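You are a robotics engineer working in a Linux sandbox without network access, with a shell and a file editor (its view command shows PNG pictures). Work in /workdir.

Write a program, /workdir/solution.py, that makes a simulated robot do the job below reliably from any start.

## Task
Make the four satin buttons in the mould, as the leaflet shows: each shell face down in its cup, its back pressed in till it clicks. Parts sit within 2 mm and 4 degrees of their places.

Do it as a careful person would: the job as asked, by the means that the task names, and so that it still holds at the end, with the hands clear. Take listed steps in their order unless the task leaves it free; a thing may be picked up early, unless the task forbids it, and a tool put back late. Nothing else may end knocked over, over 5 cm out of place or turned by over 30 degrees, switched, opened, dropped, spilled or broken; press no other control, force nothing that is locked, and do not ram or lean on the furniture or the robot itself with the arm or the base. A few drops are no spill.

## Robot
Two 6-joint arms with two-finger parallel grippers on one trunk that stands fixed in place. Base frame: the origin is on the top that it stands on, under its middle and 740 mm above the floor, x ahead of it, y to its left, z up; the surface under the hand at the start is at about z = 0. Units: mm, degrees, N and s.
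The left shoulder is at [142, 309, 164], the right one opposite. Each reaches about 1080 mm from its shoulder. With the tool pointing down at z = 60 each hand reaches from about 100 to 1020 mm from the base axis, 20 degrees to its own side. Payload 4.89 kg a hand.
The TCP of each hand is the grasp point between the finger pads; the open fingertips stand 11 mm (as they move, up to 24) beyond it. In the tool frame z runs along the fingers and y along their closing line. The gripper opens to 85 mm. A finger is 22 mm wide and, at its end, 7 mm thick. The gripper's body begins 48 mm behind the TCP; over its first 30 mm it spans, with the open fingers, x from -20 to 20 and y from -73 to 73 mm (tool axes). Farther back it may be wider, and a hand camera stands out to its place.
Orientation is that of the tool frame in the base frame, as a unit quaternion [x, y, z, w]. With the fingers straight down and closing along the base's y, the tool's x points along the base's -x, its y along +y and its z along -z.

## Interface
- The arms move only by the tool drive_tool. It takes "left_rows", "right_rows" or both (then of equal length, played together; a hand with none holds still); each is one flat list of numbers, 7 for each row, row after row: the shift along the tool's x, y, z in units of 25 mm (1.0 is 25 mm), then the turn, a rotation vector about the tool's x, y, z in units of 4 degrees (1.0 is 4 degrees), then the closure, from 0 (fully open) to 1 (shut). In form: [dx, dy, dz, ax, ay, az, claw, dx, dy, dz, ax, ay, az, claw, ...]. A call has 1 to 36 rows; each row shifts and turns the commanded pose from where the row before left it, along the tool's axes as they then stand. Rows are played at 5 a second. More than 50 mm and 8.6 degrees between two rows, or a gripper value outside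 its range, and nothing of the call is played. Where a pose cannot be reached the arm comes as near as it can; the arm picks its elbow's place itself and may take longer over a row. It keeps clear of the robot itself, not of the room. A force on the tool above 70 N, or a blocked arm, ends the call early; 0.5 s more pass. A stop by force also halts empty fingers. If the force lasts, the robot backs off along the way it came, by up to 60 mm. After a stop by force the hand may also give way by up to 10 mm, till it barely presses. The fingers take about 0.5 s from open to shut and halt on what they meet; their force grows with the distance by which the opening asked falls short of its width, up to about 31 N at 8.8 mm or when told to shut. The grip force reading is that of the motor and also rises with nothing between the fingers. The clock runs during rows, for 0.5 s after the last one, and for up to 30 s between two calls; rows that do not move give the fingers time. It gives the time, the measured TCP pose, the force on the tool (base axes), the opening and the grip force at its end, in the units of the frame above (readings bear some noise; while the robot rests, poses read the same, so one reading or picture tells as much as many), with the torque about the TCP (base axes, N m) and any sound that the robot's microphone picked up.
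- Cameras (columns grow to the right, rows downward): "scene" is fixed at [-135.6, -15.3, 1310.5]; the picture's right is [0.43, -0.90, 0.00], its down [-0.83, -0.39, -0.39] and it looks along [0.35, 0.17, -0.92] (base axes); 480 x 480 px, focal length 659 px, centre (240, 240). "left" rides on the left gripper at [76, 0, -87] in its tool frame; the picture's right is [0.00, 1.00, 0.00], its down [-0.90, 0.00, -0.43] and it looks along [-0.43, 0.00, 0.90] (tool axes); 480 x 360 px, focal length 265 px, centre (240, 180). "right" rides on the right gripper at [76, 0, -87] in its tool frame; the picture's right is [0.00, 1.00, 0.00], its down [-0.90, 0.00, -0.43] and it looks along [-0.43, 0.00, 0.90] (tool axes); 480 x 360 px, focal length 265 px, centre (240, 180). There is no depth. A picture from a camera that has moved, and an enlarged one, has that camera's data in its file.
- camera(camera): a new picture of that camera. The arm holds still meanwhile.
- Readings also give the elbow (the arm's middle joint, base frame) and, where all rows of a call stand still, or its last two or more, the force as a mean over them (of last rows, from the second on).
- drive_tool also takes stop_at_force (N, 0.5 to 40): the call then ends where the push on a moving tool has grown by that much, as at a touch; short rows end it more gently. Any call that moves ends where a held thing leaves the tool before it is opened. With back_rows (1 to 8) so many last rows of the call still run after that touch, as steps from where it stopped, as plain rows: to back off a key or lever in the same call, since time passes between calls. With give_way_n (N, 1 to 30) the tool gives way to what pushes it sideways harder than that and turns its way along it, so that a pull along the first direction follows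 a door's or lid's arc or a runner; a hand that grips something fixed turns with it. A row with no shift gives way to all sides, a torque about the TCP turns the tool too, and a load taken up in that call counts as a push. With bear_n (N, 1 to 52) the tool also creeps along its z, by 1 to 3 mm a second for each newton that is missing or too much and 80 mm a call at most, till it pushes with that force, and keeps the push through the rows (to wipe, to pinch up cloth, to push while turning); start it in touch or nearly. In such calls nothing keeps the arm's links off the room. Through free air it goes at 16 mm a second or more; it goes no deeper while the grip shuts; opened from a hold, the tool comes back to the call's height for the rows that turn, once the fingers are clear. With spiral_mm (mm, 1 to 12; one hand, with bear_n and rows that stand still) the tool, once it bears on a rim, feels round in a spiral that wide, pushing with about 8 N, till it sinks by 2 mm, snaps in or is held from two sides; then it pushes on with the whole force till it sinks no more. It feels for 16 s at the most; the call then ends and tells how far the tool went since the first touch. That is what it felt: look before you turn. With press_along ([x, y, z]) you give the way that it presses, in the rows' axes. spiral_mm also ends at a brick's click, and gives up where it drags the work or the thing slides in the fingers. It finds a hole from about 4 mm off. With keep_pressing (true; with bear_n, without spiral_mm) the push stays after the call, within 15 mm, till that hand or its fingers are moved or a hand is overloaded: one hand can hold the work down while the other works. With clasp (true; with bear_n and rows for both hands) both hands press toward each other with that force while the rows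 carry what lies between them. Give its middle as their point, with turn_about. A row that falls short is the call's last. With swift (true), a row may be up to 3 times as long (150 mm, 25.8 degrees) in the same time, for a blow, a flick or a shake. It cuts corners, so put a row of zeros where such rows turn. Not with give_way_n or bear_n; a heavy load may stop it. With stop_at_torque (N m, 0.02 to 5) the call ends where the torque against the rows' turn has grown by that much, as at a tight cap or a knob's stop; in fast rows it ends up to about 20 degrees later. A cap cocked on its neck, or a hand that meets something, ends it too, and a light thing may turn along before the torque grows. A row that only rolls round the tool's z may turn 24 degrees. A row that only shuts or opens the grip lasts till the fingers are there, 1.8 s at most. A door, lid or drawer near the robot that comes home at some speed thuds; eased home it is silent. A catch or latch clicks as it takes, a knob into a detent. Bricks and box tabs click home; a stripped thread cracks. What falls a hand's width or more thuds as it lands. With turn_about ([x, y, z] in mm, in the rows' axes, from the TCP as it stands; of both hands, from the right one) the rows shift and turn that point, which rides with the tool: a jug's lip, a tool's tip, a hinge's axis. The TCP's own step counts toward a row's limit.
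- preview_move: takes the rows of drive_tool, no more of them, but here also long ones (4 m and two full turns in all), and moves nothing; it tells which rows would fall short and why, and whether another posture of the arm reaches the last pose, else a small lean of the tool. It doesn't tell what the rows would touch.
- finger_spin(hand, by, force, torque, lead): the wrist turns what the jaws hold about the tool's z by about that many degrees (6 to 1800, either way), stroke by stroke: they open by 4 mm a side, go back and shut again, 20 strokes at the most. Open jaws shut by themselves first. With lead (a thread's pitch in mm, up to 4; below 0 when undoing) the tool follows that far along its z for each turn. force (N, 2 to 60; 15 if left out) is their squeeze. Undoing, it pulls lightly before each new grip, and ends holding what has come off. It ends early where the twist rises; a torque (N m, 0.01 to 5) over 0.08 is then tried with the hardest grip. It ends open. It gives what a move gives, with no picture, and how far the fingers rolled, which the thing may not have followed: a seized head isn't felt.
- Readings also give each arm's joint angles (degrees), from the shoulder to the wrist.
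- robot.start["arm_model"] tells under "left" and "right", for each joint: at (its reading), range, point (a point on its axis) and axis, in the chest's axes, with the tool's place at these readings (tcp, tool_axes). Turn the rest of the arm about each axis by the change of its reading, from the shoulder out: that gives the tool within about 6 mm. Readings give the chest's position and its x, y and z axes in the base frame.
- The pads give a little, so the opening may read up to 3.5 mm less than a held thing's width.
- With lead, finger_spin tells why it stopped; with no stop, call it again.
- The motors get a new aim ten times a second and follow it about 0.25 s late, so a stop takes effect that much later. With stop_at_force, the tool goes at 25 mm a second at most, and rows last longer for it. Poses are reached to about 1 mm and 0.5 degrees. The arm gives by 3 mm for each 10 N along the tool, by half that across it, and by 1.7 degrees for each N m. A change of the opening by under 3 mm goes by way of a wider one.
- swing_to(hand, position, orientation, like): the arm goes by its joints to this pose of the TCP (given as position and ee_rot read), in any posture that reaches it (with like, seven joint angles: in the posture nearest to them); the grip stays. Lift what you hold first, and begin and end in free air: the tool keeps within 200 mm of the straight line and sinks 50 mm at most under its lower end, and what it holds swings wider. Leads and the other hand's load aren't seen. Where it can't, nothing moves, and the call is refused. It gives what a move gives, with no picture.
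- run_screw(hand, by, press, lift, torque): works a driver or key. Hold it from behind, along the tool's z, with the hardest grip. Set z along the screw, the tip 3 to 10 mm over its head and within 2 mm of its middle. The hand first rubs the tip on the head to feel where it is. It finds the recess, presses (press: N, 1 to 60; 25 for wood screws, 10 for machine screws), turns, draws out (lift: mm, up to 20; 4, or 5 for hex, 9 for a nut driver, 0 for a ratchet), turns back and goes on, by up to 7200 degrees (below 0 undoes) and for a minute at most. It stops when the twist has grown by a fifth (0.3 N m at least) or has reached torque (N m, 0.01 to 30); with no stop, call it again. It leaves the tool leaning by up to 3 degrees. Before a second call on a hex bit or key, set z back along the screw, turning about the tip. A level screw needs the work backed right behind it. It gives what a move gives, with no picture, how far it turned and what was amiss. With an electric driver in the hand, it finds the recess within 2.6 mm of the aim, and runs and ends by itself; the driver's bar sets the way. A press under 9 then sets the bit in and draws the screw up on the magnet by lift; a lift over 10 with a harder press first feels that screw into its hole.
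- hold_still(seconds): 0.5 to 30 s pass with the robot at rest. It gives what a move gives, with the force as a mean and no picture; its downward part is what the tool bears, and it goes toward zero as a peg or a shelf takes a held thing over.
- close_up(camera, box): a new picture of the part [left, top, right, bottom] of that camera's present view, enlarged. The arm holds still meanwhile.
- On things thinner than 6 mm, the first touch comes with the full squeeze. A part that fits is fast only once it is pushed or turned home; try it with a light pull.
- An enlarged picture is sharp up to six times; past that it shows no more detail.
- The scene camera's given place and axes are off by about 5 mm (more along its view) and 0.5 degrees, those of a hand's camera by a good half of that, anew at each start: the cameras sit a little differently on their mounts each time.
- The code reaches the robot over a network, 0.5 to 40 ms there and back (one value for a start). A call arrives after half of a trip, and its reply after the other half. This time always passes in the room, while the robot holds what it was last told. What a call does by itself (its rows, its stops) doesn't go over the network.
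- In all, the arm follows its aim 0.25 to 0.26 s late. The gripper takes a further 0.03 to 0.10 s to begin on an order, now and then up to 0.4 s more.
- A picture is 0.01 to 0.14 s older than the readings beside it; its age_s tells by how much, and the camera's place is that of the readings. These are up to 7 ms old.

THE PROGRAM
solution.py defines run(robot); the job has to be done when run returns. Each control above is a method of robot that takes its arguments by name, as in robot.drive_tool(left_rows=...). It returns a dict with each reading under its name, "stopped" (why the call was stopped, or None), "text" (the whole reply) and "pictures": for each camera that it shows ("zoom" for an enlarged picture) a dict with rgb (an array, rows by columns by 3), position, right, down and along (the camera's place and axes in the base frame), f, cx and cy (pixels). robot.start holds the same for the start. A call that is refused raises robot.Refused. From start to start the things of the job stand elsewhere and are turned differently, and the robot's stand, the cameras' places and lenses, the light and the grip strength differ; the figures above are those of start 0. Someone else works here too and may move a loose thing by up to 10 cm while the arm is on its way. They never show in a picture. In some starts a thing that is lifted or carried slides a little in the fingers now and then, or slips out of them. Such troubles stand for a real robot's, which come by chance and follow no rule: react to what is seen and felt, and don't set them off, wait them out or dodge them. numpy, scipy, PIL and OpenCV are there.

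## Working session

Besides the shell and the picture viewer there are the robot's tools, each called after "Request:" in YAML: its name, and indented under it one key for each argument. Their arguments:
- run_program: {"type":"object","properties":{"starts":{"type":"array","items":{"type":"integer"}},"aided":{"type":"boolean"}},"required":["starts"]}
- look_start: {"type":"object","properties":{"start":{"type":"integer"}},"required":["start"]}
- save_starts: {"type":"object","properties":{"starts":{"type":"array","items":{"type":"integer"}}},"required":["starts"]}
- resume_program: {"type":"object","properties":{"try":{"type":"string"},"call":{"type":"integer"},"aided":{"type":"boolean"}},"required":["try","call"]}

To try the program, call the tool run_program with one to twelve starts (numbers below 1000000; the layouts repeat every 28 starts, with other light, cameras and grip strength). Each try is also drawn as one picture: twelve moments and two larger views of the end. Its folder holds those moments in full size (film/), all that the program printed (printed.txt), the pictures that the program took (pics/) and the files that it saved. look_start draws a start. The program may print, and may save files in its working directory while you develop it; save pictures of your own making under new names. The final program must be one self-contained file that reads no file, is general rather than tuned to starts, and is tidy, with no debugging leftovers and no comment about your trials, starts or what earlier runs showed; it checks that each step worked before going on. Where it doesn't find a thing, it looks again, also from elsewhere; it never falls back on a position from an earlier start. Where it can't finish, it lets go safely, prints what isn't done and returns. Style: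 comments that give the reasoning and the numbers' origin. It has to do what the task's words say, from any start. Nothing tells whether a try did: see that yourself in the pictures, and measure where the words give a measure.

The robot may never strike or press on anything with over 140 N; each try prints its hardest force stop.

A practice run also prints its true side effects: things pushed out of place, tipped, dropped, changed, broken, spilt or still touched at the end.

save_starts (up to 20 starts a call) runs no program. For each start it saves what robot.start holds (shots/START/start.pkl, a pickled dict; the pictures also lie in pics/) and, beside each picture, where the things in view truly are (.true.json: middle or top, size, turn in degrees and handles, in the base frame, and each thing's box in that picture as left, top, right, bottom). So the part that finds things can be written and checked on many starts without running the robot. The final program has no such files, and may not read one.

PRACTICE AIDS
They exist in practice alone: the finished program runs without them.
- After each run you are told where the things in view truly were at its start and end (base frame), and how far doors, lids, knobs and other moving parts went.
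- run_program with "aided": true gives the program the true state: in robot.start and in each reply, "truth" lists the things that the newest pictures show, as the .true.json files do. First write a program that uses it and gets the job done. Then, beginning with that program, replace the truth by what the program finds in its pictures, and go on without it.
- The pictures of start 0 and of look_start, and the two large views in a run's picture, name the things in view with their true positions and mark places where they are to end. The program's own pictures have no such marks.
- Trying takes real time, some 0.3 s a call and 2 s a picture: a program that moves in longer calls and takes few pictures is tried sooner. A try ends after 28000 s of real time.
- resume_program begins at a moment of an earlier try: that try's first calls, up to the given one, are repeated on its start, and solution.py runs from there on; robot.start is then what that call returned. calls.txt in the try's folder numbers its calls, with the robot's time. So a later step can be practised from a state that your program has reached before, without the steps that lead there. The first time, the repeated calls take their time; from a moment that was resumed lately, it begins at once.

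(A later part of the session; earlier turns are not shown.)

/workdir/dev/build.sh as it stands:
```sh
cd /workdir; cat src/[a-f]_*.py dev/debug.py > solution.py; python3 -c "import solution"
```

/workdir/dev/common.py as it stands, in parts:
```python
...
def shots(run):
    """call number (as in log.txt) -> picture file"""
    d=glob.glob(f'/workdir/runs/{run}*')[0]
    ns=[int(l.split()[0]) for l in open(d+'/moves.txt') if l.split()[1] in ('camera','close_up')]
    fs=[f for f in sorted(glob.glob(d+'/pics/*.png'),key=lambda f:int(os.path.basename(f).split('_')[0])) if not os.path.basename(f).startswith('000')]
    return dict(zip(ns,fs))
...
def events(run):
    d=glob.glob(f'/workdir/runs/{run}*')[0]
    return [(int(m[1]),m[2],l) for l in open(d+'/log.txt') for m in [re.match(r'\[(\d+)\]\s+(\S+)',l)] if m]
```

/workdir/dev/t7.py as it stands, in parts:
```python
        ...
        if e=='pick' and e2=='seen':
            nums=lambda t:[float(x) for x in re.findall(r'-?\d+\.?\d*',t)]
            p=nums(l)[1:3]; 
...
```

Request:
run_program:
  starts: [83,84,85,86]
  aided: true

```text
start 83: the program ran to its end; ended at 374 s after 420 calls; force stops 0; side effects: none; picture: runs/029_start83/film.png
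truly, at the start (base frame, mm): large satin button shell middle [406.0, 290.0, 6.0], turned -3.0 degrees; large satin button shell middle [106.0, 63.0, 6.0], turned 34.0 degrees; small satin button shell middle [409.0, 55.0, 6.0], turned 16.0 degrees; small satin button shell middle [257.0, 244.0, 6.0], turned 84.0 degrees; large button back middle [108.0, -65.0, 7.0], turned -27.0 degrees; large button back middle [141.0, 129.0, 7.0], turned 176.0 degrees; small button back middle [390.0, -55.0, 7.0], turned 137.0 degrees; small button back middle [230.0, 142.0, 7.0], turned -157.0 degrees; leaflet middle [553.0, 52.0, 133.0], turned -88.0 degrees; cloth weight middle [480.0, -365.0, 15.0], turned 90.0 degrees; flap template middle [300.0, -245.0, 11.0], turned -178.0 degrees; gold cuff button middle [595.0, 585.0, 6.0], turned 90.0 degrees; cloth weight middle [480.0, -440.0, 15.0], turned 90.0 degrees; black ostrich plume middle [526.0, 622.0, 6.0], turned 179.0 degrees; collar template middle [315.0, -350.0, 11.0], turned 2.0 degrees; black ostrich plume middle [448.0, 622.0, 6.0], turned -178.0 degrees
truly, at the end (base frame, mm): 
Trouble: practice drop
Trouble: a large shell does not lie flat in its place
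Trouble: the right hand's move was stopped in row 4 (right hand): the held thing left the tool
Trouble: practice drop
Trouble: the right hand's move was stopped in row 5 (right hand): the held thing left the tool
Trouble: a large shell does not lie flat in its place
Trouble: a stray large shell could not be taken
Trouble: a large shell does not lie flat in its place
Trouble: a stray large shell could not be taken
Trouble: a large shell does not lie flat in its place
Trouble: a stray large shell could not be taken
Trouble: a large shell does not lie flat in its place
Trouble: a stray large shell could not be taken
Not done, because a stray large shell could not be taken. Still to go in: large shell, small shell, small shell, large back, large back, small back, small back.

start 84: the program ran to its end; ended at 536 s after 636 calls; force stops 0; side effects: none; picture: runs/029_start84/film.png
truly, at the start (base frame, mm): large satin button shell middle [95.0, 177.0, 6.0], turned -109.0 degrees; small satin button shell middle [225.0, -16.0, 6.0], turned -20.0 degrees; small satin button shell middle [366.0, 242.0, 6.0], turned -96.0 degrees; large button back middle [161.0, 54.0, 7.0], turned -24.0 degrees; large button back middle [354.0, 349.0, 7.0], turned -138.0 degrees; small button back middle [228.0, 164.0, 7.0], turned -77.0 degrees; small button back middle [237.0, 39.0, 7.0], turned -41.0 degrees; black ostrich plume middle [448.0, 672.0, 6.0], turned -178.0 degrees; white ostrich plume middle [378.0, 672.0, 6.0], turned 177.0 degrees; black ostrich plume middle [526.0, 672.0, 6.0], turned 179.0 degrees; gold cuff button middle [595.0, 635.0, 6.0], turned 90.0 degrees; leaflet middle [522.0, 208.0, 133.0], turned -93.0 degrees; flap template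 middle [300.0, -195.0, 11.0], turned -178.0 degrees; cloth weight middle [480.0, -315.0, 15.0], turned 90.0 degrees
truly, at the end (base frame, mm): large satin button shell middle [310.0, 146.0, 24.0], turned -111.0 degrees; large satin button shell middle [310.0, 210.0, 24.0], turned 37.0 degrees; small satin button shell middle [310.0, 88.0, 24.0], turned -22.0 degrees; small satin button shell middle [310.0, 34.0, 24.0], turned -117.0 degrees; large button back middle [310.0, 210.0, 32.0], turned -22.0 degrees; large button back middle [310.0, 146.0, 32.0], turned -139.0 degrees; small button back middle [310.0, 88.0, 32.0], turned -77.0 degrees; small button back middle [310.0, 34.0, 32.0], turned -44.0 degrees; leaflet middle [522.0, 208.0, 133.0], turned -93.0 degrees
Trouble: practice drop
Trouble: practice drop
Trouble: practice drop
Trouble: practice drop
Trouble: practice drop
Trouble: practice drop
Trouble: practice drop
Trouble: practice drop
Four buttons are made.

start 85: the program ran to its end; ended at 799 s after 865 calls; force stops 0; side effects: none; picture: runs/029_start85/film.png
truly, at the start (base frame, mm): large satin button shell middle [148.0, 165.0, 6.0], turned -71.0 degrees; small satin button shell middle [393.0, 445.0, 6.0], turned 39.0 degrees; small satin button shell middle [195.0, 61.0, 6.0], turned -66.0 degrees; large button back middle [215.0, -50.0, 7.0], turned -76.0 degrees; large button back middle [399.0, 108.0, 7.0], turned 125.0 degrees; small button back middle [347.0, -42.0, 7.0], turned -129.0 degrees; small button back middle [342.0, -108.0, 7.0], turned -151.0 degrees; leaflet middle [544.0, 67.0, 133.0], turned -92.0 degrees; gold cuff button middle [595.0, 635.0, 6.0], turned 90.0 degrees; black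 ostrich plume middle [526.0, 672.0, 6.0], turned 179.0 degrees; black ostrich plume middle [448.0, 672.0, 6.0], turned -178.0 degrees; white ostrich plume middle [378.0, 672.0, 6.0], turned 177.0 degrees; flap template middle [300.0, -195.0, 11.0], turned -178.0 degrees; leaflet middle [691.0, 930.0, 149.0], turned -90.0 degrees
truly, at the end (base frame, mm): large satin button shell middle [310.0, 210.0, 24.0], turned 170.0 degrees; large satin button shell middle [310.0, 146.0, 24.0], turned -100.0 degrees; small satin button shell middle [310.0, 34.0, 24.0], turned 19.0 degrees; small satin button shell middle [310.0, 88.0, 24.0], turned -65.0 degrees; large button back middle [201.0, 201.0, 7.0], turned -119.0 degrees; large button back middle [310.0, 210.0, 32.0], turned 119.0 degrees; small button back middle [347.0, -42.0, 7.0], turned -129.0 degrees; small button back middle [342.0, -108.0, 7.0], turned -151.0 degrees; leaflet middle [624.0, -585.0, 133.0], turned -90.0 degrees; cloth weight middle [480.0, -465.0, 15.0], turned 90.0 degrees; cloth weight middle [480.0, -540.0, 15.0], turned 90.0 degrees; leaflet middle [544.0, 67.0, 133.0], turned -92.0 degrees; cloth weight middle [480.0, -390.0, 15.0], turned 90.0 degrees; cloth weight middle [480.0, -315.0, 15.0], turned 90.0 degrees
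Trouble: practice drop
Trouble: practice drop
Trouble: practice drop
Trouble: practice drop
Trouble: practice drop
Trouble: the left hand's move was stopped in row 5 (left hand): the held thing left the tool
Trouble: a large back is no longer where it was
Trouble: a large back is no longer where it was
Trouble: the fingers met something beside a large back
Trouble: a large back is no longer where it was
Trouble: a large back is no longer where it was
Trouble: a large back is no longer where it was
Not done, because a large back is no longer where it was. Still to go in: large back, small back, small back.

start 86: the program ran to its end; ended at 260 s after 322 calls; force stops 0; side effects: none; picture: runs/029_start86/film.png
truly, at the start (base frame, mm): large satin button shell middle [180.0, 139.0, 6.0], turned 28.0 degrees; large satin button shell middle [386.0, -130.0, 6.0], turned 169.0 degrees; small satin button shell middle [371.0, 70.0, 6.0], turned -4.0 degrees; small satin button shell middle [407.0, 358.0, 6.0], turned 36.0 degrees; large button back middle [326.0, -140.0, 7.0], turned -159.0 degrees; large button back middle [375.0, 3.0, 7.0], turned 162.0 degrees; small button back middle [100.0, -9.0, 7.0], turned 85.0 degrees; small button back middle [302.0, 245.0, 7.0], turned -62.0 degrees; leaflet middle [547.0, 106.0, 133.0], turned -93.0 degrees; cloth weight middle [480.0, -365.0, 15.0], turned 90.0 degrees; gold cuff button middle [595.0, 585.0, 6.0], turned 90.0 degrees; cloth weight middle [480.0, -440.0, 15.0], turned 90.0 degrees; black ostrich plume middle [526.0, 622.0, 6.0], turned 179.0 degrees; flap template middle [300.0, -245.0, 11.0], turned -178.0 degrees; collar template middle [315.0, -350.0, 11.0], turned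 2.0 degrees
truly, at the end (base frame, mm): large satin button shell middle [310.0, 160.0, 24.0], turned 29.0 degrees; large satin button shell middle [310.0, 96.0, 24.0], turned 142.0 degrees; small satin button shell middle [367.0, 47.0, 6.0], turned -25.0 degrees; small satin button shell middle [407.0, 358.0, 6.0], turned 36.0 degrees; large button back middle [326.0, -140.0, 7.0], turned -159.0 degrees; large button back middle [375.0, 3.0, 7.0], turned 162.0 degrees; small button back middle [100.0, -9.0, 7.0], turned 85.0 degrees; small button back middle [302.0, 245.0, 7.0], turned -62.0 degrees; leaflet middle [547.0, 106.0, 133.0], turned -93.0 degrees
Trouble: practice drop
Trouble: practice drop
Trouble: practice drop
Trouble: no hand has room at [367.  47.]
Trouble: no hand has room at [367.  47.]
Trouble: no hand has room at [367.  47.]
Trouble: no hand has room at [367.  47.]
Trouble: no hand has room at [367.  47.]
Not done, because no hand has room at [367.  47.]. Still to go in: small shell, small shell, large back, large back, small back, small back.
```

```bash
cd /workdir; grep -v approach runs/029_start83/log.txt | grep -v "spot" | cut -c1-220 | head -60
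```

```text
[25] calibrated 16 0.09 [ 2.6000e-01 -3.1540e+01 -1.0687e+02  9.0000e-02  1.1000e-01  4.0000e-02] [[309.3, 160.7], [309.7, 96.3], [310.1, 38.0], [310.4, -16.1]]
[39] pick large shell [403.5 292.2   0. ]
[42]  seen ('large shell', array([406. , 290.1,   0. ])) [('large shell', [406.0, 290.0, 6.0], 0)]
[44]  seen ('large shell', array([406.1, 289.9,   0. ])) [('large shell', [406.0, 290.0, 6.0], 0)]
[58] DROP large shell low [([-2.0, 0.0, 25.0], 8)]
[59] TROUBLE practice drop [307.4 161.8  91.2  99.4] 34.5 [('large shell', [307.0, 161.0, 25.0], 8)]
[87] matches [(0.85, array([307., 161.]), 'large shell'), (0.07, array([317., 134.]), 'large shell'), (0.03, array([329.,  10.]), 'large shell'), (0.04, array([328.,   6.]), 'large shell')]
[87] settle large shell [307.3 160.7  26. ] [('large shell', [307.0, 161.0, 25.0], 8)]
[95]  flat large shell 3.6 False 0.9
[96]  flat large shell 3.3 False 2.0
[97]  flat large shell 2.8 False 0.7
[99]  placed [-1.   0.3] [('large shell', [308.0, 161.0, 25.0], 5)]
[99] retrieve large shell [307.3 160.7  26. ] [('large shell', [308.0, 161.0, 25.0], 5)]
[110]  gripped 5.3 28.5
[113] TROUBLE the right hand's move was stopped in row 4 (right hand): the held thing left the tool [303.1 160.3  72.5  69.8] 0.0 [('large shell', [309.0, 160.0, 24.0], 3)]
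[148] matches [(0.84, array([309., 160.]), 'large shell'), (0.08, array([325., 133.]), 'large shell'), (0.03, array([328.,  59.]), 'large shell'), (0.07, array([328., -30.]), 'large shell'), (0.14, array([ 7., 45.]), 'la
[148] settle large shell [309.3 159.7  26. ] [('large shell', [309.0, 160.0, 24.0], 3)]
[155]  flat large shell -0.0 False 2.1
[157]  placed [ 0.1 -1.5] [('large shell', [310.0, 160.0, 24.0], 0)]
[157] pick large shell [104.5  62.3   0. ]
[160]  seen ('large shell', array([106.3,  62.2,   0. ])) [('large shell', [106.0, 63.0, 6.0], 0)]
[162]  seen ('large shell', array([106.3,  62.2,   0. ])) [('large shell', [106.0, 63.0, 6.0], 0)]
[174] DROP large shell path [([-72.0, 1.0, 6.0], 180)]
[175] TROUBLE practice drop [307.   95.2  99.9  98.4] 33.9 [('large shell', [310.0, 160.0, 24.0], 0), ('large shell', [238.0, 97.0, 6.0], 180)]
[188] pick large shell [237.7  96.7   0. ]
[191]  seen ('large shell', array([239.2,  96.3,   0. ])) [('large shell', [238.0, 97.0, 6.0], 180)]
[193]  seen ('large shell', array([239.4,  96.3,   0. ])) [('large shell', [238.0, 97.0, 6.0], 180)]
[203] TROUBLE the right hand's move was stopped in row 5 (right hand): the held thing left the tool [310.3  96.5  56.1 140.8] 32.6 [('large shell', [310.0, 160.0, 24.0], 0), ('large shell', [309.0, 96.0, 30.0], 173)]
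[231] matches [(0.05, array([328., 177.]), 'large shell'), (0.83, array([310.,  96.]), 'large shell'), (0.18, array([314.,  77.]), 'large shell'), (0.07, array([328., -31.]), 'large shell')]
[231] settle large shell [309.7  96.3  26. ] []
[239]  flat large shell -0.5 False 2.3
[241]  placed False [('large shell', [310.0, 96.0, 24.0], 180)]
[241] retrieve large shell [309.7  96.3  26. ] [('large shell', [310.0, 96.0, 24.0], 180)]
[252]  gripped 0.2 29.0
[255] TROUBLE a stray large shell could not be taken [310.3  95.9  53.4  65.2] 54.2 [('large shell', [310.0, 160.0, 24.0], 0), ('large shell', [310.0, 96.0, 24.0], 180)]
[285] matches [(0.04, array([291., 132.]), 'large shell'), (0.83, array([310.,  95.]), 'large shell'), (0.17, array([314.,  77.]), 'large shell'), (0.05, array([328., -31.]), 'large shell')]
[285] settle large shell [309.7  95.3  26. ] [('large shell', [310.0, 96.0, 24.0], 180)]
[293]  flat large shell -0.2 False 1.9
[295]  placed False [('large shell', [310.0, 96.0, 24.0], 180)]
[295] retrieve large shell [309.7  95.3  26. ] [('large shell', [310.0, 96.0, 24.0], 180)]
[306]  gripped 0.0 28.9
[309] TROUBLE a stray large shell could not be taken [309.4  95.6  53.2  95.6] 53.6 []
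[337] matches [(0.04, array([329., 132.]), 'large shell'), (0.83, array([310.,  95.]), 'large shell'), (0.19, array([313.,  77.]), 'large shell'), (0.06, array([328., -31.]), 'large shell')]
[337] settle large shell [309.7  95.3  26. ] []
[345]  flat large shell -0.3 False 1.3
[347]  placed False [('large shell', [310.0, 96.0, 24.0], 180)]
[347] retrieve large shell [309.7  95.3  26. ] [('large shell', [310.0, 96.0, 24.0], 180)]
[358]  gripped 0.0 28.9
[361] TROUBLE a stray large shell could not be taken [310.2  94.5  53.1  35.3] 53.9 [('large shell', [310.0, 160.0, 24.0], 0), ('large shell', [310.0, 96.0, 24.0], 180)]
[393] matches [(0.03, array([328., 178.]), 'large shell'), (0.83, array([310.,  95.]), 'large shell'), (0.22, array([312.,  77.]), 'large shell'), (0.05, array([328., -31.]), 'large shell'), (0.0, array([ 35., 289.]), 'l
[393] settle large shell [309.7  95.3  26. ] [('large shell', [310.0, 96.0, 24.0], 180)]
[401]  flat large shell -0.4 False 1.4
[403]  placed False [('large shell', [310.0, 96.0, 24.0], 180)]
[403] retrieve large shell [309.7  95.3  26. ] [('large shell', [310.0, 96.0, 24.0], 180)]
[414]  gripped 0.1 28.9
[417] TROUBLE a stray large shell could not be taken [309.9  97.2  53.  170.6] 53.4 []
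```

```bash
cd /workdir; grep -v "spot" runs/029_start85/log.txt | cut -c1-200 | tail -42; echo; grep -v spot runs/029_start86/log.txt | cut -c1-200 | tail -14
```

```text
[698]  approach left -97
[717]  set down [179.88410078 161.72482675   0.        ] []
[721] pick large back [400.  109.2   0. ]
[723]  approach left -71
[724]  seen ('large back', array([399.4, 108.1,   0. ])) [('largen back', [399.0, 108.0, 7.0], 0)]
[726]  seen ('large back', array([399.4, 108.3,   0. ])) [('largen back', [399.0, 108.0, 7.0], 0)]
[735]  approach left -76
[737]  hold [ 0.1 -0.  30.1] w 11.6 ('true', [-0.6, -0.3, 2.9], 1)
[742]  down [-0.2  0.   3.1] True 11.6
[743]  pressed [ 0.8 -0.4 -1.7] True
[751]  flat large back 0.1 True 4.4
[753]  placed [ 0.5 -0.1] [('large shell', [310.0, 210.0, 24.0], 0), ('largen back', [310.0, 210.0, 32.0], 0)]
[753] pick large back [199.5 197.6   0. ]
[755]  approach left -72
[756]  seen ('large back', array([202.6, 197.1,   0. ])) [('largen back', [201.0, 201.0, 7.0], 180)]
[758]  seen None [('largen back', [201.0, 201.0, 7.0], 180)]
[759] TROUBLE a large back is no longer where it was [201.7 197.1  45.9 -72. ] 25.6 [('large shell', [310.0, 210.0, 24.0], 0), ('large shell', [310.0, 146.0, 24.0], 0), ('small shell', [310.0, 34.0, 2
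[773] pick large back [199.8 197.5   0. ]
[775]  approach left -87
[776]  seen ('large back', array([201.2, 197. ,   0. ])) [('largen back', [201.0, 201.0, 7.0], 180)]
[778]  seen None [('largen back', [201.0, 201.0, 7.0], 180)]
[779] TROUBLE a large back is no longer where it was [202.3 198.2  47.8 -87.1] 25.6 [('large shell', [310.0, 210.0, 24.0], 0), ('large shell', [310.0, 146.0, 24.0], 0), ('small shell', [310.0, 34.0, 2
[793] pick large back [199.2 197.3   0. ]
[795]  approach left -87
[796]  seen ('large back', array([201. , 196.6,   0. ])) [('largen back', [201.0, 201.0, 7.0], 180)]
[798]  seen ('large back', array([200.8, 195.8,   0. ])) [('largen back', [201.0, 201.0, 7.0], 180)]
[802] TROUBLE the fingers met something beside a large back [200.8 196.5  37.3 -87.1] 25.6 [('large shell', [310.0, 210.0, 24.0], 0), ('large shell', [310.0, 146.0, 24.0], 0), ('small shell', [310.0, 
[816] pick large back [199.6 197.5   0. ]
[818]  approach left -117
[819]  seen ('large back', array([198.6, 197.4,   0. ])) [('largen back', [201.0, 201.0, 7.0], 180)]
[821]  seen None [('largen back', [201.0, 201.0, 7.0], 180)]
[822] TROUBLE a large back is no longer where it was [ 198.8  200.1   47.5 -117.1] 25.6 [('large shell', [310.0, 210.0, 24.0], 0), ('large shell', [310.0, 146.0, 24.0], 0), ('small shell', [310.0, 34.
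[836] pick large back [199.7 197.3   0. ]
[838]  approach left -117
[839]  seen ('large back', array([198.7, 197.6,   0. ])) [('largen back', [201.0, 201.0, 7.0], 180)]
[841]  seen None [('largen back', [201.0, 201.0, 7.0], 180)]
[842] TROUBLE a large back is no longer where it was [ 199.9  198.6   48.1 -117.1] 25.6 [('large shell', [310.0, 210.0, 24.0], 0), ('large shell', [310.0, 146.0, 24.0], 0), ('small shell', [310.0, 34.
[856] pick large back [199.6 197.4   0. ]
[858]  approach left -117
[859]  seen ('large back', array([198.9, 197.3,   0. ])) [('largen back', [201.0, 201.0, 7.0], 180)]
[861]  seen None [('largen back', [201.0, 201.0, 7.0], 180)]
[862] TROUBLE a large back is no longer where it was [ 198.9  198.5   48.3 -117.3] 25.6 [('large shell', [310.0, 210.0, 24.0], 0), ('large shell', [310.0, 146.0, 24.0], 0), ('small shell', [310.0, 34.

[218]  seen ('small shell', array([370.1,  69.6,   0. ])) [('small shell', [371.0, 70.0, 6.0], 0)]
[220]  seen ('small shell', array([370.1,  69.2,   0. ])) [('small shell', [371.0, 70.0, 6.0], 0)]
[232] DROP small shell path [([57.0, 9.0, 6.0], 0)]
[233] TROUBLE practice drop [309.5  39.6 101.6  14.2] 25.3 [('large shell', [310.0, 160.0, 24.0], 0), ('large shell', [310.0, 96.0, 24.0], 0)]
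[250] pick small shell [366.7  47.2   0. ]
[251] TROUBLE no hand has room at [367.  47.] [288.6 344.2 340.8  90. ] 25.3 [('large shell', [310.0, 160.0, 24.0], 0)]
[267] pick small shell [366.7  47.1   0. ]
[268] TROUBLE no hand has room at [367.  47.] [289.8 345.3 341.3  90. ] 25.3 [('large shell', [310.0, 160.0, 24.0], 0)]
[285] pick small shell [366.5  47.1   0. ]
[286] TROUBLE no hand has room at [367.  47.] [290.5 345.3 343.9  90. ] 25.3 [('large shell', [310.0, 160.0, 24.0], 0)]
[302] pick small shell [366.7  47.2   0. ]
[303] TROUBLE no hand has room at [367.  47.] [291.2 347.8 340.3  90. ] 25.3 [('large shell', [310.0, 160.0, 24.0], 0)]
[319] pick small shell [366.7  47.1   0. ]
[320] TROUBLE no hand has room at [367.  47.] [290.1 344.4 339.5  90. ] 25.3 [('large shell', [310.0, 160.0, 24.0], 0)]
```

```bash
cd /workdir; sh dev/build.sh; cat > dev/stat.py <<'EOF'
from common import *
pat=sys.argv[1]; verbose=len(sys.argv)>2
nums=lambda t:[float(x) for x in re.findall(r'-?\d+\.?\d*',t)]
fl=[];dn={'s':[],'b':[]};pl=[]
for d in sorted(glob.glob(f'/workdir/runs/{pat}*')):
    if not os.path.exists(d+'/log.txt'): continue
    run=os.path.basename(d); notes=[]; kind=None
    for n,ev,l in events(run):
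        if ev=='pick': kind=l.split()[3]
        if ev=='down': dn[kind[0]].append(nums(l)[1:4])
        if ev=='flat': fl.append(nums(l)[1])
        if ev=='placed':
            if 'False' in l: notes.append(l.strip()[:170])
            else: pl.append(np.hypot(*nums(l)[1:3]))
        if ev=='hold' and 'true' in l:
            t=nums(l[l.index('true'):])
            if np.abs(t[:3]).max()>1.8 or t[3]>5: notes.append(l.strip()[:170])
        if ev in('TROUBLE','settle','retrieve','gripped','DROP','turn'): notes.append(l.strip()[:260])
    print(run,'snaps',open(d+'/moves.txt').read().count('snap'),'thuds',open(d+'/moves.txt').read().count('thud'),open(d+'/printed.txt').read().strip().split('\n')[-1][:100])
    for x in notes: print('    ',x)
if verbose:
    for k,a in dn.items(): a=np.array(a); print('down',k,len(a),'xy max',np.hypot(*a[:,:2].T).max().round(1),'z',np.percentile(a[:,2],[0,5,50,95,100]))
    print('flat',np.percentile(fl,[0,5,50,95,100]),'placed',np.percentile(pl,[50,95,100]))
EOF
```

```text
(no output)
```

Request:
run_program:
  starts: [87,88,89,90,91,92,93,94,95,96,97,98]
  aided: true

```text
start 87: the program ran to its end; ended at 360 s after 328 calls; force stops 0; side effects: none; picture: runs/030_start87/film.png
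truly, at the start (base frame, mm): large satin button shell middle [146.0, 91.0, 6.0], turned -70.0 degrees; large satin button shell middle [229.0, -108.0, 6.0], turned 34.0 degrees; small satin button shell middle [247.0, 196.0, 6.0], turned 39.0 degrees; small satin button shell middle [102.0, -8.0, 6.0], turned -84.0 degrees; large button back middle [436.0, -182.0, 7.0], turned 5.0 degrees; large button back middle [376.0, 39.0, 7.0], turned -136.0 degrees; small button back middle [388.0, -103.0, 7.0], turned 134.0 degrees; small button back middle [275.0, 284.0, 7.0], turned -175.0 degrees; leaflet middle [562.0, 135.0, 133.0], turned -79.0 degrees; cloth weight middle [480.0, -365.0, 15.0], turned 90.0 degrees; flap template middle [300.0, -245.0, 11.0], turned -178.0 degrees; gold cuff button middle [595.0, 585.0, 6.0], turned 90.0 degrees; cloth weight middle [480.0, -440.0, 15.0], turned 90.0 degrees; collar template middle [315.0, -350.0, 11.0], turned 2.0 degrees
truly, at the end (base frame, mm): large satin button shell middle [310.0, 96.0, 24.0], turned -63.0 degrees; large satin button shell middle [310.0, 160.0, 24.0], turned 32.0 degrees; small satin button shell middle [310.0, 38.0, 24.0], turned 40.0 degrees; small satin button shell middle [310.0, -16.0, 24.0], turned -78.0 degrees; large button back middle [310.0, 160.0, 32.0], turned -4.0 degrees; large button back middle [310.0, 96.0, 32.0], turned -142.0 degrees; small button back middle [310.0, 38.0, 32.0], turned 139.0 degrees; small button back middle [310.0, -16.0, 32.0], turned 179.0 degrees; leaflet middle [562.0, 135.0, 133.0], turned -79.0 degrees
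Trouble: a large shell is no longer where it was
Four buttons are made.

start 88: the program ran to its end; ended at 349 s after 312 calls; force stops 0; side effects: none; picture: runs/030_start88/film.png
truly, at the start (base frame, mm): large satin button shell middle [256.0, 276.0, 6.0], turned 40.0 degrees; large satin button shell middle [119.0, 146.0, 6.0], turned 164.0 degrees; small satin button shell middle [71.0, 211.0, 6.0], turned -121.0 degrees; small satin button shell middle [265.0, -138.0, 6.0], turned -159.0 degrees; large button back middle [126.0, 21.0, 7.0], turned 88.0 degrees; large button back middle [389.0, 294.0, 7.0], turned -58.0 degrees; small button back middle [393.0, -106.0, 7.0], turned 173.0 degrees; small button back middle [226.0, -59.0, 7.0], turned 130.0 degrees; leaflet middle [545.0, -21.0, 133.0], turned -90.0 degrees; black ostrich plume middle [448.0, 622.0, 6.0], turned -178.0 degrees; black ostrich plume middle [526.0, 622.0, 6.0], turned 179.0 degrees; white ostrich plume middle [378.0, 622.0, 6.0], turned 177.0 degrees; gold cuff button middle [595.0, 585.0, 6.0], turned 90.0 degrees; flap template middle [300.0, -245.0, 11.0], turned -178.0 degrees
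truly, at the end (base frame, mm): large satin button shell middle [310.0, 160.0, 24.0], turned 47.0 degrees; large satin button shell middle [310.0, 96.0, 24.0], turned 162.0 degrees; small satin button shell middle [310.0, -16.0, 24.0], turned -123.0 degrees; small satin button shell middle [310.0, 38.0, 24.0], turned -159.0 degrees; large button back middle [310.0, 160.0, 32.0], turned 94.0 degrees; large button back middle [310.0, 96.0, 32.0], turned -60.0 degrees; small button back middle [310.0, 38.0, 32.0], turned 177.0 degrees; small button back middle [310.0, -16.0, 32.0], turned 131.0 degrees; leaflet middle [545.0, -21.0, 133.0], turned -90.0 degrees
Four buttons are made.

start 89: the program ran to its end; ended at 374 s after 340 calls; force stops 0; side effects: none; picture: runs/030_start89/film.png
truly, at the start (base frame, mm): large satin button shell middle [386.0, 76.0, 6.0], turned 55.0 degrees; large satin button shell middle [141.0, -76.0, 6.0], turned 47.0 degrees; small satin button shell middle [474.0, 282.0, 6.0], turned 142.0 degrees; small satin button shell middle [417.0, 234.0, 6.0], turned 36.0 degrees; large button back middle [223.0, 116.0, 7.0], turned 11.0 degrees; large button back middle [236.0, 218.0, 7.0], turned -152.0 degrees; small button back middle [208.0, -22.0, 7.0], turned 117.0 degrees; small button back middle [340.0, 285.0, 7.0], turned 96.0 degrees; leaflet middle [534.0, -29.0, 133.0], turned -88.0 degrees; gold cuff button middle [595.0, 585.0, 6.0], turned 90.0 degrees; black ostrich plume middle [526.0, 622.0, 6.0], turned 179.0 degrees; black ostrich plume middle [448.0, 622.0, 6.0], turned -178.0 degrees; white ostrich plume middle [378.0, 622.0, 6.0], turned 177.0 degrees
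truly, at the end (base frame, mm): large satin button shell middle [310.0, 96.0, 24.0], turned 61.0 degrees; large satin button shell middle [310.0, 160.0, 24.0], turned 42.0 degrees; small satin button shell middle [310.0, -16.0, 24.0], turned 141.0 degrees; small satin button shell middle [310.0, 38.0, 24.0], turned 30.0 degrees; large button back middle [310.0, 160.0, 32.0], turned 11.0 degrees; large button back middle [310.0, 96.0, 32.0], turned -152.0 degrees; small button back middle [310.0, 38.0, 32.0], turned 114.0 degrees; small button back middle [310.0, -16.0, 32.0], turned 95.0 degrees; leaflet middle [624.0, -635.0, 133.0], turned -90.0 degrees; cloth weight middle [480.0, -515.0, 15.0], turned 90.0 degrees; cloth weight middle [480.0, -440.0, 15.0], turned 90.0 degrees; cloth weight middle [480.0, -590.0, 15.0], turned 90.0 degrees; leaflet middle [534.0, -29.0, 133.0], turned -88.0 degrees; cloth weight middle [480.0, -365.0, 15.0], turned 90.0 degrees
Trouble: a large shell is no longer where it was
Four buttons are made.

start 90: the program ran to its end; ended at 364 s after 331 calls; force stops 0; side effects: none; picture: runs/030_start90/film.png
truly, at the start (base frame, mm): large satin button shell middle [222.0, 195.0, 6.0], turned -69.0 degrees; large satin button shell middle [199.0, 67.0, 6.0], turned 59.0 degrees; small satin button shell middle [238.0, 302.0, 6.0], turned 84.0 degrees; small satin button shell middle [380.0, 214.0, 6.0], turned 164.0 degrees; large button back middle [242.0, -62.0, 7.0], turned -44.0 degrees; large button back middle [348.0, 268.0, 7.0], turned -101.0 degrees; small button back middle [103.0, -31.0, 7.0], turned -93.0 degrees; small button back middle [347.0, -103.0, 7.0], turned -142.0 degrees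; leaflet middle [534.0, 30.0, 133.0], turned -84.0 degrees; black ostrich plume middle [448.0, 622.0, 6.0], turned -178.0 degrees; black ostrich plume middle [526.0, 622.0, 6.0], turned 179.0 degrees; gold cuff button middle [595.0, 585.0, 6.0], turned 90.0 degrees; white ostrich plume middle [378.0, 622.0, 6.0], turned 177.0 degrees; flap template middle [300.0, -245.0, 11.0], turned -178.0 degrees
truly, at the end (base frame, mm): large satin button shell middle [310.0, 160.0, 24.0], turned -66.0 degrees; large satin button shell middle [310.0, 96.0, 24.0], turned 66.0 degrees; small satin button shell middle [310.0, -16.0, 24.0], turned 88.0 degrees; small satin button shell middle [310.0, 38.0, 24.0], turned 156.0 degrees; large button back middle [310.0, 160.0, 32.0], turned -48.0 degrees; large button back middle [310.0, 96.0, 32.0], turned -106.0 degrees; small button back middle [310.0, -16.0, 32.0], turned -101.0 degrees; small button back middle [310.0, 38.0, 32.0], turned -143.0 degrees; leaflet middle [534.0, 30.0, 133.0], turned -84.0 degrees
Trouble: a small shell is no longer where it was
Four buttons are made.

start 91: the program ran to its end; ended at 335 s after 308 calls; force stops 0; side effects: none; picture: runs/030_start91/film.png
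truly, at the start (base frame, mm): large satin button shell middle [166.0, 150.0, 6.0], turned 42.0 degrees; small satin button shell middle [352.0, 320.0, 6.0], turned -73.0 degrees; small satin button shell middle [372.0, -52.0, 6.0], turned 135.0 degrees; large button back middle [206.0, 70.0, 7.0], turned 93.0 degrees; large button back middle [215.0, 217.0, 7.0], turned 77.0 degrees; small button back middle [209.0, -5.0, 7.0], turned 166.0 degrees; small button back middle [291.0, -90.0, 7.0], turned 138.0 degrees; leaflet middle [536.0, 142.0, 133.0], turned -91.0 degrees; black ostrich plume middle [448.0, 672.0, 6.0], turned -178.0 degrees; white ostrich plume middle [378.0, 672.0, 6.0], turned 177.0 degrees; black ostrich plume middle [526.0, 672.0, 6.0], turned 179.0 degrees; gold cuff button middle [595.0, 635.0, 6.0], turned 90.0 degrees; flap template middle [300.0, -195.0, 11.0], turned -178.0 degrees
truly, at the end (base frame, mm): large satin button shell middle [310.0, 210.0, 24.0], turned 50.0 degrees; large satin button shell middle [310.0, 146.0, 24.0], turned -175.0 degrees; small satin button shell middle [310.0, 34.0, 24.0], turned -72.0 degrees; small satin button shell middle [310.0, 88.0, 24.0], turned 136.0 degrees; large button back middle [310.0, 210.0, 32.0], turned 93.0 degrees; large button back middle [310.0, 146.0, 32.0], turned 81.0 degrees; small button back middle [310.0, 88.0, 32.0], turned 163.0 degrees; small button back middle [310.0, 34.0, 32.0], turned 133.0 degrees; leaflet middle [536.0, 142.0, 133.0], turned -91.0 degrees
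Four buttons are made.

start 92: the program ran to its end; ended at 414 s after 389 calls; force stops 0; side effects: none; picture: runs/030_start92/film.png
truly, at the start (base frame, mm): large satin button shell middle [378.0, 280.0, 6.0], turned -31.0 degrees; small satin button shell middle [279.0, 426.0, 6.0], turned 152.0 degrees; large button back middle [233.0, 221.0, 7.0], turned 126.0 degrees; large button back middle [396.0, 69.0, 7.0], turned 92.0 degrees; small button back middle [391.0, 148.0, 7.0], turned -2.0 degrees; small button back middle [343.0, 446.0, 7.0], turned -37.0 degrees; leaflet middle [552.0, 87.0, 133.0], turned -97.0 degrees; black ostrich plume middle [448.0, 722.0, 6.0], turned -178.0 degrees; black ostrich plume middle [526.0, 722.0, 6.0], turned 179.0 degrees; white ostrich plume middle [378.0, 722.0, 6.0], turned 177.0 degrees; gold cuff button middle [595.0, 685.0, 6.0], turned 90.0 degrees; flap template middle [300.0, -145.0, 11.0], turned -178.0 degrees; leaflet middle [691.0, 980.0, 149.0], turned -90.0 degrees; cloth weight middle [480.0, -265.0, 15.0], turned 90.0 degrees; collar template middle [315.0, -250.0, 11.0], turned 2.0 degrees
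truly, at the end (base frame, mm): large satin button shell middle [310.0, 196.0, 24.0], turned -147.0 degrees; large satin button shell middle [310.0, 260.0, 24.0], turned -41.0 degrees; small satin button shell middle [310.0, 84.0, 24.0], turned 149.0 degrees; small satin button shell middle [310.0, 138.0, 24.0], turned -111.0 degrees; large button back middle [310.0, 260.0, 32.0], turned 121.0 degrees; large button back middle [310.0, 196.0, 32.0], turned 90.0 degrees; small button back middle [310.0, 138.0, 32.0], turned 5.0 degrees; small button back middle [310.0, 84.0, 32.0], turned -30.0 degrees; leaflet middle [624.0, -535.0, 133.0], turned -90.0 degrees; cloth weight middle [480.0, -490.0, 15.0], turned 90.0 degrees; cloth weight middle [480.0, -415.0, 15.0], turned 90.0 degrees; leaflet middle [552.0, 87.0, 133.0], turned -97.0 degrees; cloth weight middle [480.0, -340.0, 15.0], turned 90.0 degrees
Trouble: a large shell is no longer where it was
Trouble: the right hand's move was stopped in row 6 (right hand): the held thing left the tool
Four buttons are made.

start 93: the program ran to its end; ended at 345 s after 307 calls; force stops 0; side effects: none; picture: runs/030_start93/film.png
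truly, at the start (base frame, mm): large satin button shell middle [308.0, -111.0, 6.0], turned -25.0 degrees; small satin button shell middle [198.0, 125.0, 6.0], turned -66.0 degrees; small satin button shell middle [370.0, 197.0, 6.0], turned 74.0 degrees; large button back middle [145.0, 29.0, 7.0], turned -173.0 degrees; large button back middle [213.0, 0.0, 7.0], turned 117.0 degrees; small button back middle [391.0, -8.0, 7.0], turned 77.0 degrees; small button back middle [258.0, 262.0, 7.0], turned -87.0 degrees; leaflet middle [534.0, 195.0, 133.0], turned -92.0 degrees; gold cuff button middle [595.0, 585.0, 6.0], turned 90.0 degrees; black ostrich plume middle [526.0, 622.0, 6.0], turned 179.0 degrees; black ostrich plume middle [448.0, 622.0, 6.0], turned -178.0 degrees; white ostrich plume middle [378.0, 622.0, 6.0], turned 177.0 degrees; flap template middle [300.0, -245.0, 11.0], turned -178.0 degrees
truly, at the end (base frame, mm): large satin button shell middle [310.0, 96.0, 24.0], turned -56.0 degrees; large satin button shell middle [310.0, 160.0, 24.0], turned -32.0 degrees; small satin button shell middle [310.0, 38.0, 24.0], turned -65.0 degrees; small satin button shell middle [310.0, -16.0, 24.0], turned 76.0 degrees; large button back middle [310.0, 96.0, 32.0], turned -169.0 degrees; large button back middle [310.0, 160.0, 32.0], turned 117.0 degrees; small button back middle [310.0, 38.0, 32.0], turned 73.0 degrees; small button back middle [310.0, -16.0, 32.0], turned -63.0 degrees; leaflet middle [534.0, 195.0, 133.0], turned -92.0 degrees
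Four buttons are made.

start 94: the program ran to its end; ended at 342 s after 309 calls; force stops 0; side effects: none; picture: runs/030_start94/film.png
truly, at the start (base frame, mm): large satin button shell middle [150.0, 310.0, 6.0], turned 17.0 degrees; large satin button shell middle [399.0, 223.0, 6.0], turned -165.0 degrees; small satin button shell middle [382.0, 394.0, 6.0], turned -104.0 degrees; small satin button shell middle [207.0, 400.0, 6.0], turned 119.0 degrees; large button back middle [180.0, 94.0, 7.0], turned -131.0 degrees; large button back middle [254.0, -22.0, 7.0], turned 135.0 degrees; small button back middle [234.0, 128.0, 7.0], turned 33.0 degrees; small button back middle [263.0, 326.0, 7.0], turned -31.0 degrees; white ostrich plume middle [378.0, 672.0, 6.0], turned 177.0 degrees; leaflet middle [555.0, 123.0, 133.0], turned -91.0 degrees; black ostrich plume middle [448.0, 672.0, 6.0], turned -178.0 degrees; black ostrich plume middle [526.0, 672.0, 6.0], turned 179.0 degrees; flap template middle [300.0, -195.0, 11.0], turned -178.0 degrees; gold cuff button middle [595.0, 635.0, 6.0], turned 90.0 degrees; leaflet middle [691.0, 930.0, 149.0], turned -90.0 degrees
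truly, at the end (base frame, mm): large satin button shell middle [310.0, 210.0, 24.0], turned 17.0 degrees; large satin button shell middle [310.0, 146.0, 24.0], turned -164.0 degrees; small satin button shell middle [310.0, 88.0, 24.0], turned -100.0 degrees; small satin button shell middle [310.0, 34.0, 24.0], turned 125.0 degrees; large button back middle [310.0, 210.0, 32.0], turned -138.0 degrees; large button back middle [310.0, 146.0, 32.0], turned 142.0 degrees; small button back middle [310.0, 88.0, 32.0], turned 25.0 degrees; small button back middle [310.0, 34.0, 32.0], turned -33.0 degrees; leaflet middle [555.0, 123.0, 133.0], turned -91.0 degrees
Four buttons are made.

start 95: the program ran to its end; ended at 355 s after 336 calls; force stops 0; side effects: none; picture: runs/030_start95/film.png
truly, at the start (base frame, mm): large satin button shell middle [297.0, -106.0, 6.0], turned -168.0 degrees; large satin button shell middle [405.0, 81.0, 6.0], turned 78.0 degrees; small satin button shell middle [93.0, 167.0, 6.0], turned -32.0 degrees; small satin button shell middle [404.0, -107.0, 6.0], turned -91.0 degrees; large button back middle [200.0, 58.0, 7.0], turned 78.0 degrees; small button back middle [86.0, -51.0, 7.0], turned -77.0 degrees; small button back middle [368.0, 185.0, 7.0], turned 99.0 degrees; leaflet middle [553.0, 117.0, 133.0], turned -94.0 degrees; cloth weight middle [480.0, -365.0, 15.0], turned 90.0 degrees; flap template middle [300.0, -245.0, 11.0], turned -178.0 degrees; gold cuff button middle [595.0, 585.0, 6.0], turned 90.0 degrees; cloth weight middle [480.0, -440.0, 15.0], turned 90.0 degrees; collar template middle [315.0, -350.0, 11.0], turned 2.0 degrees; black ostrich plume middle [526.0, 622.0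, 6.0], turned 179.0 degrees; black ostrich plume middle [448.0, 622.0, 6.0], turned -178.0 degrees
truly, at the end (base frame, mm): large satin button shell middle [310.0, 96.0, 24.0], turned -165.0 degrees; large satin button shell middle [310.0, 160.0, 24.0], turned 77.0 degrees; small satin button shell middle [310.0, -16.0, 24.0], turned -32.0 degrees; small satin button shell middle [310.0, 38.0, 24.0], turned -88.0 degrees; large button back middle [310.0, 96.0, 32.0], turned 71.0 degrees; large button back middle [310.0, 160.0, 32.0], turned 169.0 degrees; small button back middle [310.0, 38.0, 32.0], turned -80.0 degrees; small button back middle [310.0, -16.0, 32.0], turned 104.0 degrees; leaflet middle [553.0, 117.0, 133.0], turned -94.0 degrees
Trouble: a large shell is no longer where it was
Four buttons are made.

start 96: the program ran to its end; ended at 338 s after 312 calls; force stops 0; side effects: none; picture: runs/030_start96/film.png
truly, at the start (base frame, mm): large satin button shell middle [225.0, 202.0, 6.0], turned -180.0 degrees; large satin button shell middle [168.0, 119.0, 6.0], turned 126.0 degrees; small satin button shell middle [329.0, 389.0, 6.0], turned 101.0 degrees; small satin button shell middle [386.0, 67.0, 6.0], turned -170.0 degrees; large button back middle [277.0, -90.0, 7.0], turned 109.0 degrees; large button back middle [75.0, 207.0, 7.0], turned -5.0 degrees; small button back middle [225.0, 117.0, 7.0], turned -159.0 degrees; small button back middle [316.0, -149.0, 7.0], turned 85.0 degrees; leaflet middle [535.0, 88.0, 133.0], turned -89.0 degrees; black ostrich plume middle [448.0, 622.0, 6.0], turned -178.0 degrees; black ostrich plume middle [526.0, 622.0, 6.0], turned 179.0 degrees; white ostrich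 plume middle [378.0, 622.0, 6.0], turned 177.0 degrees; gold cuff button middle [595.0, 585.0, 6.0], turned 90.0 degrees; leaflet middle [691.0, 880.0, 149.0], turned -90.0 degrees; flap template middle [300.0, -245.0, 11.0], turned -178.0 degrees
truly, at the end (base frame, mm): large satin button shell middle [310.0, 160.0, 24.0], turned -174.0 degrees; large satin button shell middle [310.0, 96.0, 24.0], turned 129.0 degrees; small satin button shell middle [310.0, -16.0, 24.0], turned 95.0 degrees; small satin button shell middle [310.0, 38.0, 24.0], turned -165.0 degrees; large button back middle [310.0, 160.0, 32.0], turned 112.0 degrees; large button back middle [310.0, 96.0, 32.0], turned 1.0 degrees; small button back middle [310.0, 38.0, 32.0], turned -156.0 degrees; small button back middle [310.0, -16.0, 32.0], turned 85.0 degrees; leaflet middle [535.0, 88.0, 133.0], turned -89.0 degrees
Four buttons are made.

start 97: the program ran to its end; ended at 343 s after 310 calls; force stops 0; side effects: none; picture: runs/030_start97/film.png
truly, at the start (base frame, mm): large satin button shell middle [326.0, 274.0, 6.0], turned -133.0 degrees; large satin button shell middle [271.0, -132.0, 6.0], turned 71.0 degrees; small satin button shell middle [96.0, 285.0, 6.0], turned 72.0 degrees; small satin button shell middle [471.0, -160.0, 6.0], turned -173.0 degrees; large button back middle [232.0, 29.0, 7.0], turned -101.0 degrees; large button back middle [227.0, 208.0, 7.0], turned 109.0 degrees; small button back middle [377.0, 130.0, 7.0], turned 1.0 degrees; small button back middle [374.0, 40.0, 7.0], turned 59.0 degrees; black ostrich plume middle [448.0, 622.0, 6.0], turned -178.0 degrees; white ostrich plume middle [378.0, 622.0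, 6.0], turned 177.0 degrees; black ostrich plume middle [526.0, 622.0, 6.0], turned 179.0 degrees; leaflet middle [554.0, 170.0, 133.0], turned -103.0 degrees; gold cuff button middle [595.0, 585.0, 6.0], turned 90.0 degrees; leaflet middle [691.0, 880.0, 149.0], turned -90.0 degrees; flap template middle [300.0, -245.0, 11.0], turned -178.0 degrees
truly, at the end (base frame, mm): large satin button shell middle [310.0, 96.0, 24.0], turned -128.0 degrees; large satin button shell middle [310.0, 160.0, 24.0], turned 63.0 degrees; small satin button shell middle [310.0, -16.0, 24.0], turned 67.0 degrees; small satin button shell middle [310.0, 38.0, 24.0], turned -172.0 degrees; large button back middle [310.0, 160.0, 32.0], turned -100.0 degrees; large button back middle [310.0, 96.0, 32.0], turned 111.0 degrees; small button back middle [310.0, 38.0, 32.0], turned 1.0 degrees; small button back middle [310.0, -16.0, 32.0], turned 57.0 degrees; leaflet middle [554.0, 170.0, 133.0], turned -103.0 degrees
Four buttons are made.

start 98: the program ran to its end; ended at 352 s after 331 calls; force stops 0; side effects: none; picture: runs/030_start98/film.png
truly, at the start (base frame, mm): large satin button shell middle [83.0, 144.0, 6.0], turned -58.0 degrees; large satin button shell middle [114.0, 67.0, 6.0], turned -26.0 degrees; small satin button shell middle [331.0, 375.0, 6.0], turned -120.0 degrees; small satin button shell middle [140.0, -120.0, 6.0], turned -62.0 degrees; large button back middle [155.0, -14.0, 7.0], turned -155.0 degrees; large button back middle [113.0, 227.0, 7.0], turned 87.0 degrees; small button back middle [320.0, -12.0, 7.0], turned -143.0 degrees; small button back middle [210.0, -49.0, 7.0], turned 72.0 degrees; leaflet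 middle [482.0, 179.0, 133.0], turned -90.0 degrees; black ostrich plume middle [398.0, 672.0, 6.0], turned -178.0 degrees; white ostrich plume middle [328.0, 672.0, 6.0], turned 177.0 degrees; black ostrich plume middle [476.0, 672.0, 6.0], turned 179.0 degrees; gold cuff button middle [545.0, 635.0, 6.0], turned 90.0 degrees; flap template middle [250.0, -195.0, 11.0], turned -178.0 degrees
truly, at the end (base frame, mm): large satin button shell middle [260.0, 210.0, 24.0], turned -55.0 degrees; large satin button shell middle [260.0, 146.0, 24.0], turned -22.0 degrees; small satin button shell middle [260.0, 34.0, 24.0], turned -114.0 degrees; small satin button shell middle [260.0, 88.0, 24.0], turned -57.0 degrees; large button back middle [260.0, 210.0, 32.0], turned -153.0 degrees; large button back middle [260.0, 146.0, 32.0], turned 86.0 degrees; small button back middle [260.0, 88.0, 32.0], turned -146.0 degrees; small button back middle [260.0, 34.0, 32.0], turned 77.0 degrees; leaflet middle [482.0, 179.0, 133.0], turned -90.0 degrees
Trouble: a large shell is no longer where it was
Four buttons are made.
```

```bash
cd /workdir; python3 dev/stat.py 030 v
```

```text
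030_start87 snaps 4 thuds 0 Four buttons are made.
     [43] TROUBLE a large shell is no longer where it was [144.9  90.8  43.   95.5] 51.2 []
030_start88 snaps 4 thuds 0 Four buttons are made.
030_start89 snaps 4 thuds 0 Four buttons are made.
     [40] TROUBLE a large shell is no longer where it was [140.5 -77.5  74.8  84.4] 51.1 [('large shell', [132.0, -149.0, 6.0], 1)]
030_start90 snaps 4 thuds 0 Four buttons are made.
     [136] TROUBLE a small shell is no longer where it was [236.8 302.4  41.6  -9.2] 43.4 [('large shell', [310.0, 160.0, 24.0], 0)]
030_start91 snaps 4 thuds 0 Four buttons are made.
030_start92 snaps 4 thuds 0 Four buttons are made.
     [45] TROUBLE a large shell is no longer where it was [376.7 279.   43.   10.7] 51.2 []
     [140] TROUBLE the right hand's move was stopped in row 6 (right hand): the held thing left the tool [308.4  -3.5  74.8 118. ] 25.1 [('large shell', [310.0, 196.0, 24.0], 0)]
030_start93 snaps 4 thuds 0 Four buttons are made.
     [83]  hold [ 0.1 -0.  25.7] fit [ 1.6 -0.  -0. ] w 36.7 ('true', [-0.5, -0.5, 2.4], 0)
030_start94 snaps 4 thuds 0 Four buttons are made.
030_start95 snaps 4 thuds 0 Four buttons are made.
     [46] TROUBLE a large shell is no longer where it was [405.2  81.1  42.7  27.8] 51.2 []
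     [139]  hold [ 0.4 -0.  27.5] fit [-1.5 -0.1  0. ] w 28.9 ('true', [-0.9, 0.2, -2.1], 0)
030_start96 snaps 4 thuds 0 Four buttons are made.
030_start97 snaps 4 thuds 0 Four buttons are made.
     [145]  hold [ 0.6  0.  25.8] fit [-1.1  0.3 -0. ] w 29.4 ('true', [-1.9, 0.3, -0.5], 3)
030_start98 snaps 4 thuds 0 Four buttons are made.
     [76] TROUBLE a large shell is no longer where it was [114.8  66.8  74.4  98. ] 51.0 []
down s 48 xy max 1.1 z [2.  3.1 3.7 4.5 5.6]
down b 48 xy max 0.8 z [-0.6   -0.165  0.2    1.2    2.   ]
flat [-0.2 -0.1  0.   0.3  1.1] placed [0.55210095 1.05915701 1.30384048]
```

```bash
cd /workdir; grep -l "left the tool" runs/*/moves.txt; grep -B4 -A2 "left the tool" runs/030_start92/moves.txt | cut -c1-260; sed -n '/TROUBLE the right/,+12p' runs/030_start92/log.txt | cut -c1-200; grep -B6 -A1 "left the tool" runs/029_start85/moves.txt | cut -c1-220; grep -B8 "TROUBLE the left" runs/029_start85/log.txt | cut -c1-220
```

```text
runs/017_start76/moves.txt
runs/018_start81/moves.txt
runs/019_start81/moves.txt
runs/020_start76/moves.txt
runs/028_start84/moves.txt
runs/029_start83/moves.txt
runs/029_start85/moves.txt
runs/030_start92/moves.txt
135 drive_tool 3 [309.1, -5.7, 31.4] [-0.2, -0.2, 0.3] 42.7 0.2 128.2 []
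136 drive_tool 3 [308.8, -5.6, 27.3] [-0.6, -0.1, -0.3] 42.7 0.0 129.4 []
137 drive_tool 3 [309.2, -4.4, 26.4] [-1.3, 0.1, -0.1] 42.7 0.1 130.5 []
138 drive_tool 3 [309.2, -4.5, 26.4] [0.4, 0.1, 0.1] 29.2 12.5 132.2 []
139 drive_tool 6 [308.4, -3.5, 74.8] [-0.1, 0.1, 0.4] 25.1 0.0 134.7 ['stopped in row 6 (right hand): the held thing left the tool; the commanded pose is now the measured one']
140 camera 0 None None None None None ['taken']
141 preview_move 1 None None None None None ['every row is in reach']
[140] TROUBLE the right hand's move was stopped in row 6 (right hand): the held thing left the tool [308.4  -3.5  74.8 118. ] 25.1 [('large shell', [310.0, 196.0, 24.0], 0)]
[144] spot [308.  -4.] ('small shell', array([308.3,  -4.7,   0. ]))
[145] spot [310.  44.] None
[146] spot [ 0. 84.] None
[150] spot [234. 220.] ('large back', array([233.1, 220.8,   0. ]))
[151] spot [396.  68.] ('large back', array([395.9,  69. ,   0. ]))
[152] spot [390. 148.] ('small back', array([390.3, 148. ,   0. ]))
[156] spot [278. 426.] ('small shell', array([278.6, 425.2,   0. ]))
[157] spot [342. 444.] ('small back', array([342.3, 445.1,   0. ]))
[157] pick small shell [308.3  -4.7   0. ]
[159]  approach right 88
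[160]  seen ('small shell', array([308.4,  -4.6,   0. ])) [('small shell', [308.0, -4.0, 6.0], 0)]
[162]  seen ('small shell', array([308.3,  -4.8,   0. ])) [('small shell', [308.0, -4.0, 6.0], 0)]
536 drive_tool 3 [296.3, 166.2, 56.8] [0.4, -0.5, 0.6] 48.8 0.1 511.4 []
537 drive_tool 3 [296.9, 167.1, 53.9] [-0.5, -0.2, 0.5] 48.8 0.1 512.6 []
538 drive_tool 3 [296.9, 167.2, 54.0] [-0.9, -0.2, 0.9] 24.5 29.9 513.9 []
539 drive_tool 7 [296.3, 167.7, 61.9] [-0.4, -0.2, -0.7] 24.5 29.8 515.9 []
540 drive_tool 3 [296.2, 167.3, 76.4] [0.2, 0.6, -0.4] 24.5 29.9 517.0 []
541 preview_move 1 None None None None None ['every row is in reach']
542 drive_tool 5 [229.8, 121.0, 107.4] [-0.6, 1.0, -0.3] 0.3 24.8 518.4 ['stopped in row 5 (left hand): the held thing left the tool; the commanded pose is now the measured one']
543 camera 0 None None None None None ['taken']
--
705 drive_tool 3 [180.1, 161.4, 47.7] [-0.6, 0.3, -0.1] 29.0 28.8 663.8 []
706 drive_tool 3 [179.8, 162.3, 43.2] [-0.3, -0.7, 0.0] 29.0 28.8 664.9 []
707 drive_tool 3 [180.0, 161.3, 39.1] [1.4, 0.4, -0.6] 29.0 28.1 666.1 []
708 drive_tool 3 [179.8, 162.1, 34.4] [-0.6, 0.2, 0.8] 29.0 28.2 667.2 []
709 drive_tool 3 [180.0, 161.4, 30.5] [-0.3, -0.2, -0.2] 29.0 28.3 668.4 []
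710 drive_tool 3 [179.8, 162.2, 27.4] [-0.4, 0.1, 0.5] 29.0 28.3 669.5 []
711 drive_tool 3 [179.9, 162.1, 24.4] [0.4, -0.4, 0.6] 0.0 23.7 670.7 ['stopped in row 3 (left hand): the held thing left the tool; the commanded pose is now the measured one']
712 drive_tool 5 [179.9, 162.1, 24.5] [0.4, 0.2, 0.3] 3.6 0.0 672.8 []
[505] spot [348. -40.] ('small back', array([347.7, -40.7,   0. ]))
[506] spot [398. 108.] ('large back', array([399.3, 108.7,   0. ]))
[510] spot [ 342. -106.] ('small back', array([ 341.8, -106.8,    0. ]))
[511] spot [ 482. -314.] None
[529] matches [(0.47, array([298., 173.]), 'large back'), (0.69, array([296., 167.]), 'large back'), (0.26, array([302.,  86.]), 'large back'), (0.24, array([302.,  33.]), 'large back'), (0.29, array([310., 216.]), 'larg
[529] retrieve large back [296.  167.3  26. ] [('largen back', [294.0, 170.0, 30.0], 33)]
[531]  approach left -84
[538]  gripped 24.5 30.1
[543] TROUBLE the left hand's move was stopped in row 5 (left hand): the held thing left the tool [229.8 121.  107.4 -90.5] 0.3 [('large shell', [310.0, 210.0, 24.0], 0), ('large shell', [310.0, 146.0, 24.0], 0), ('small
```

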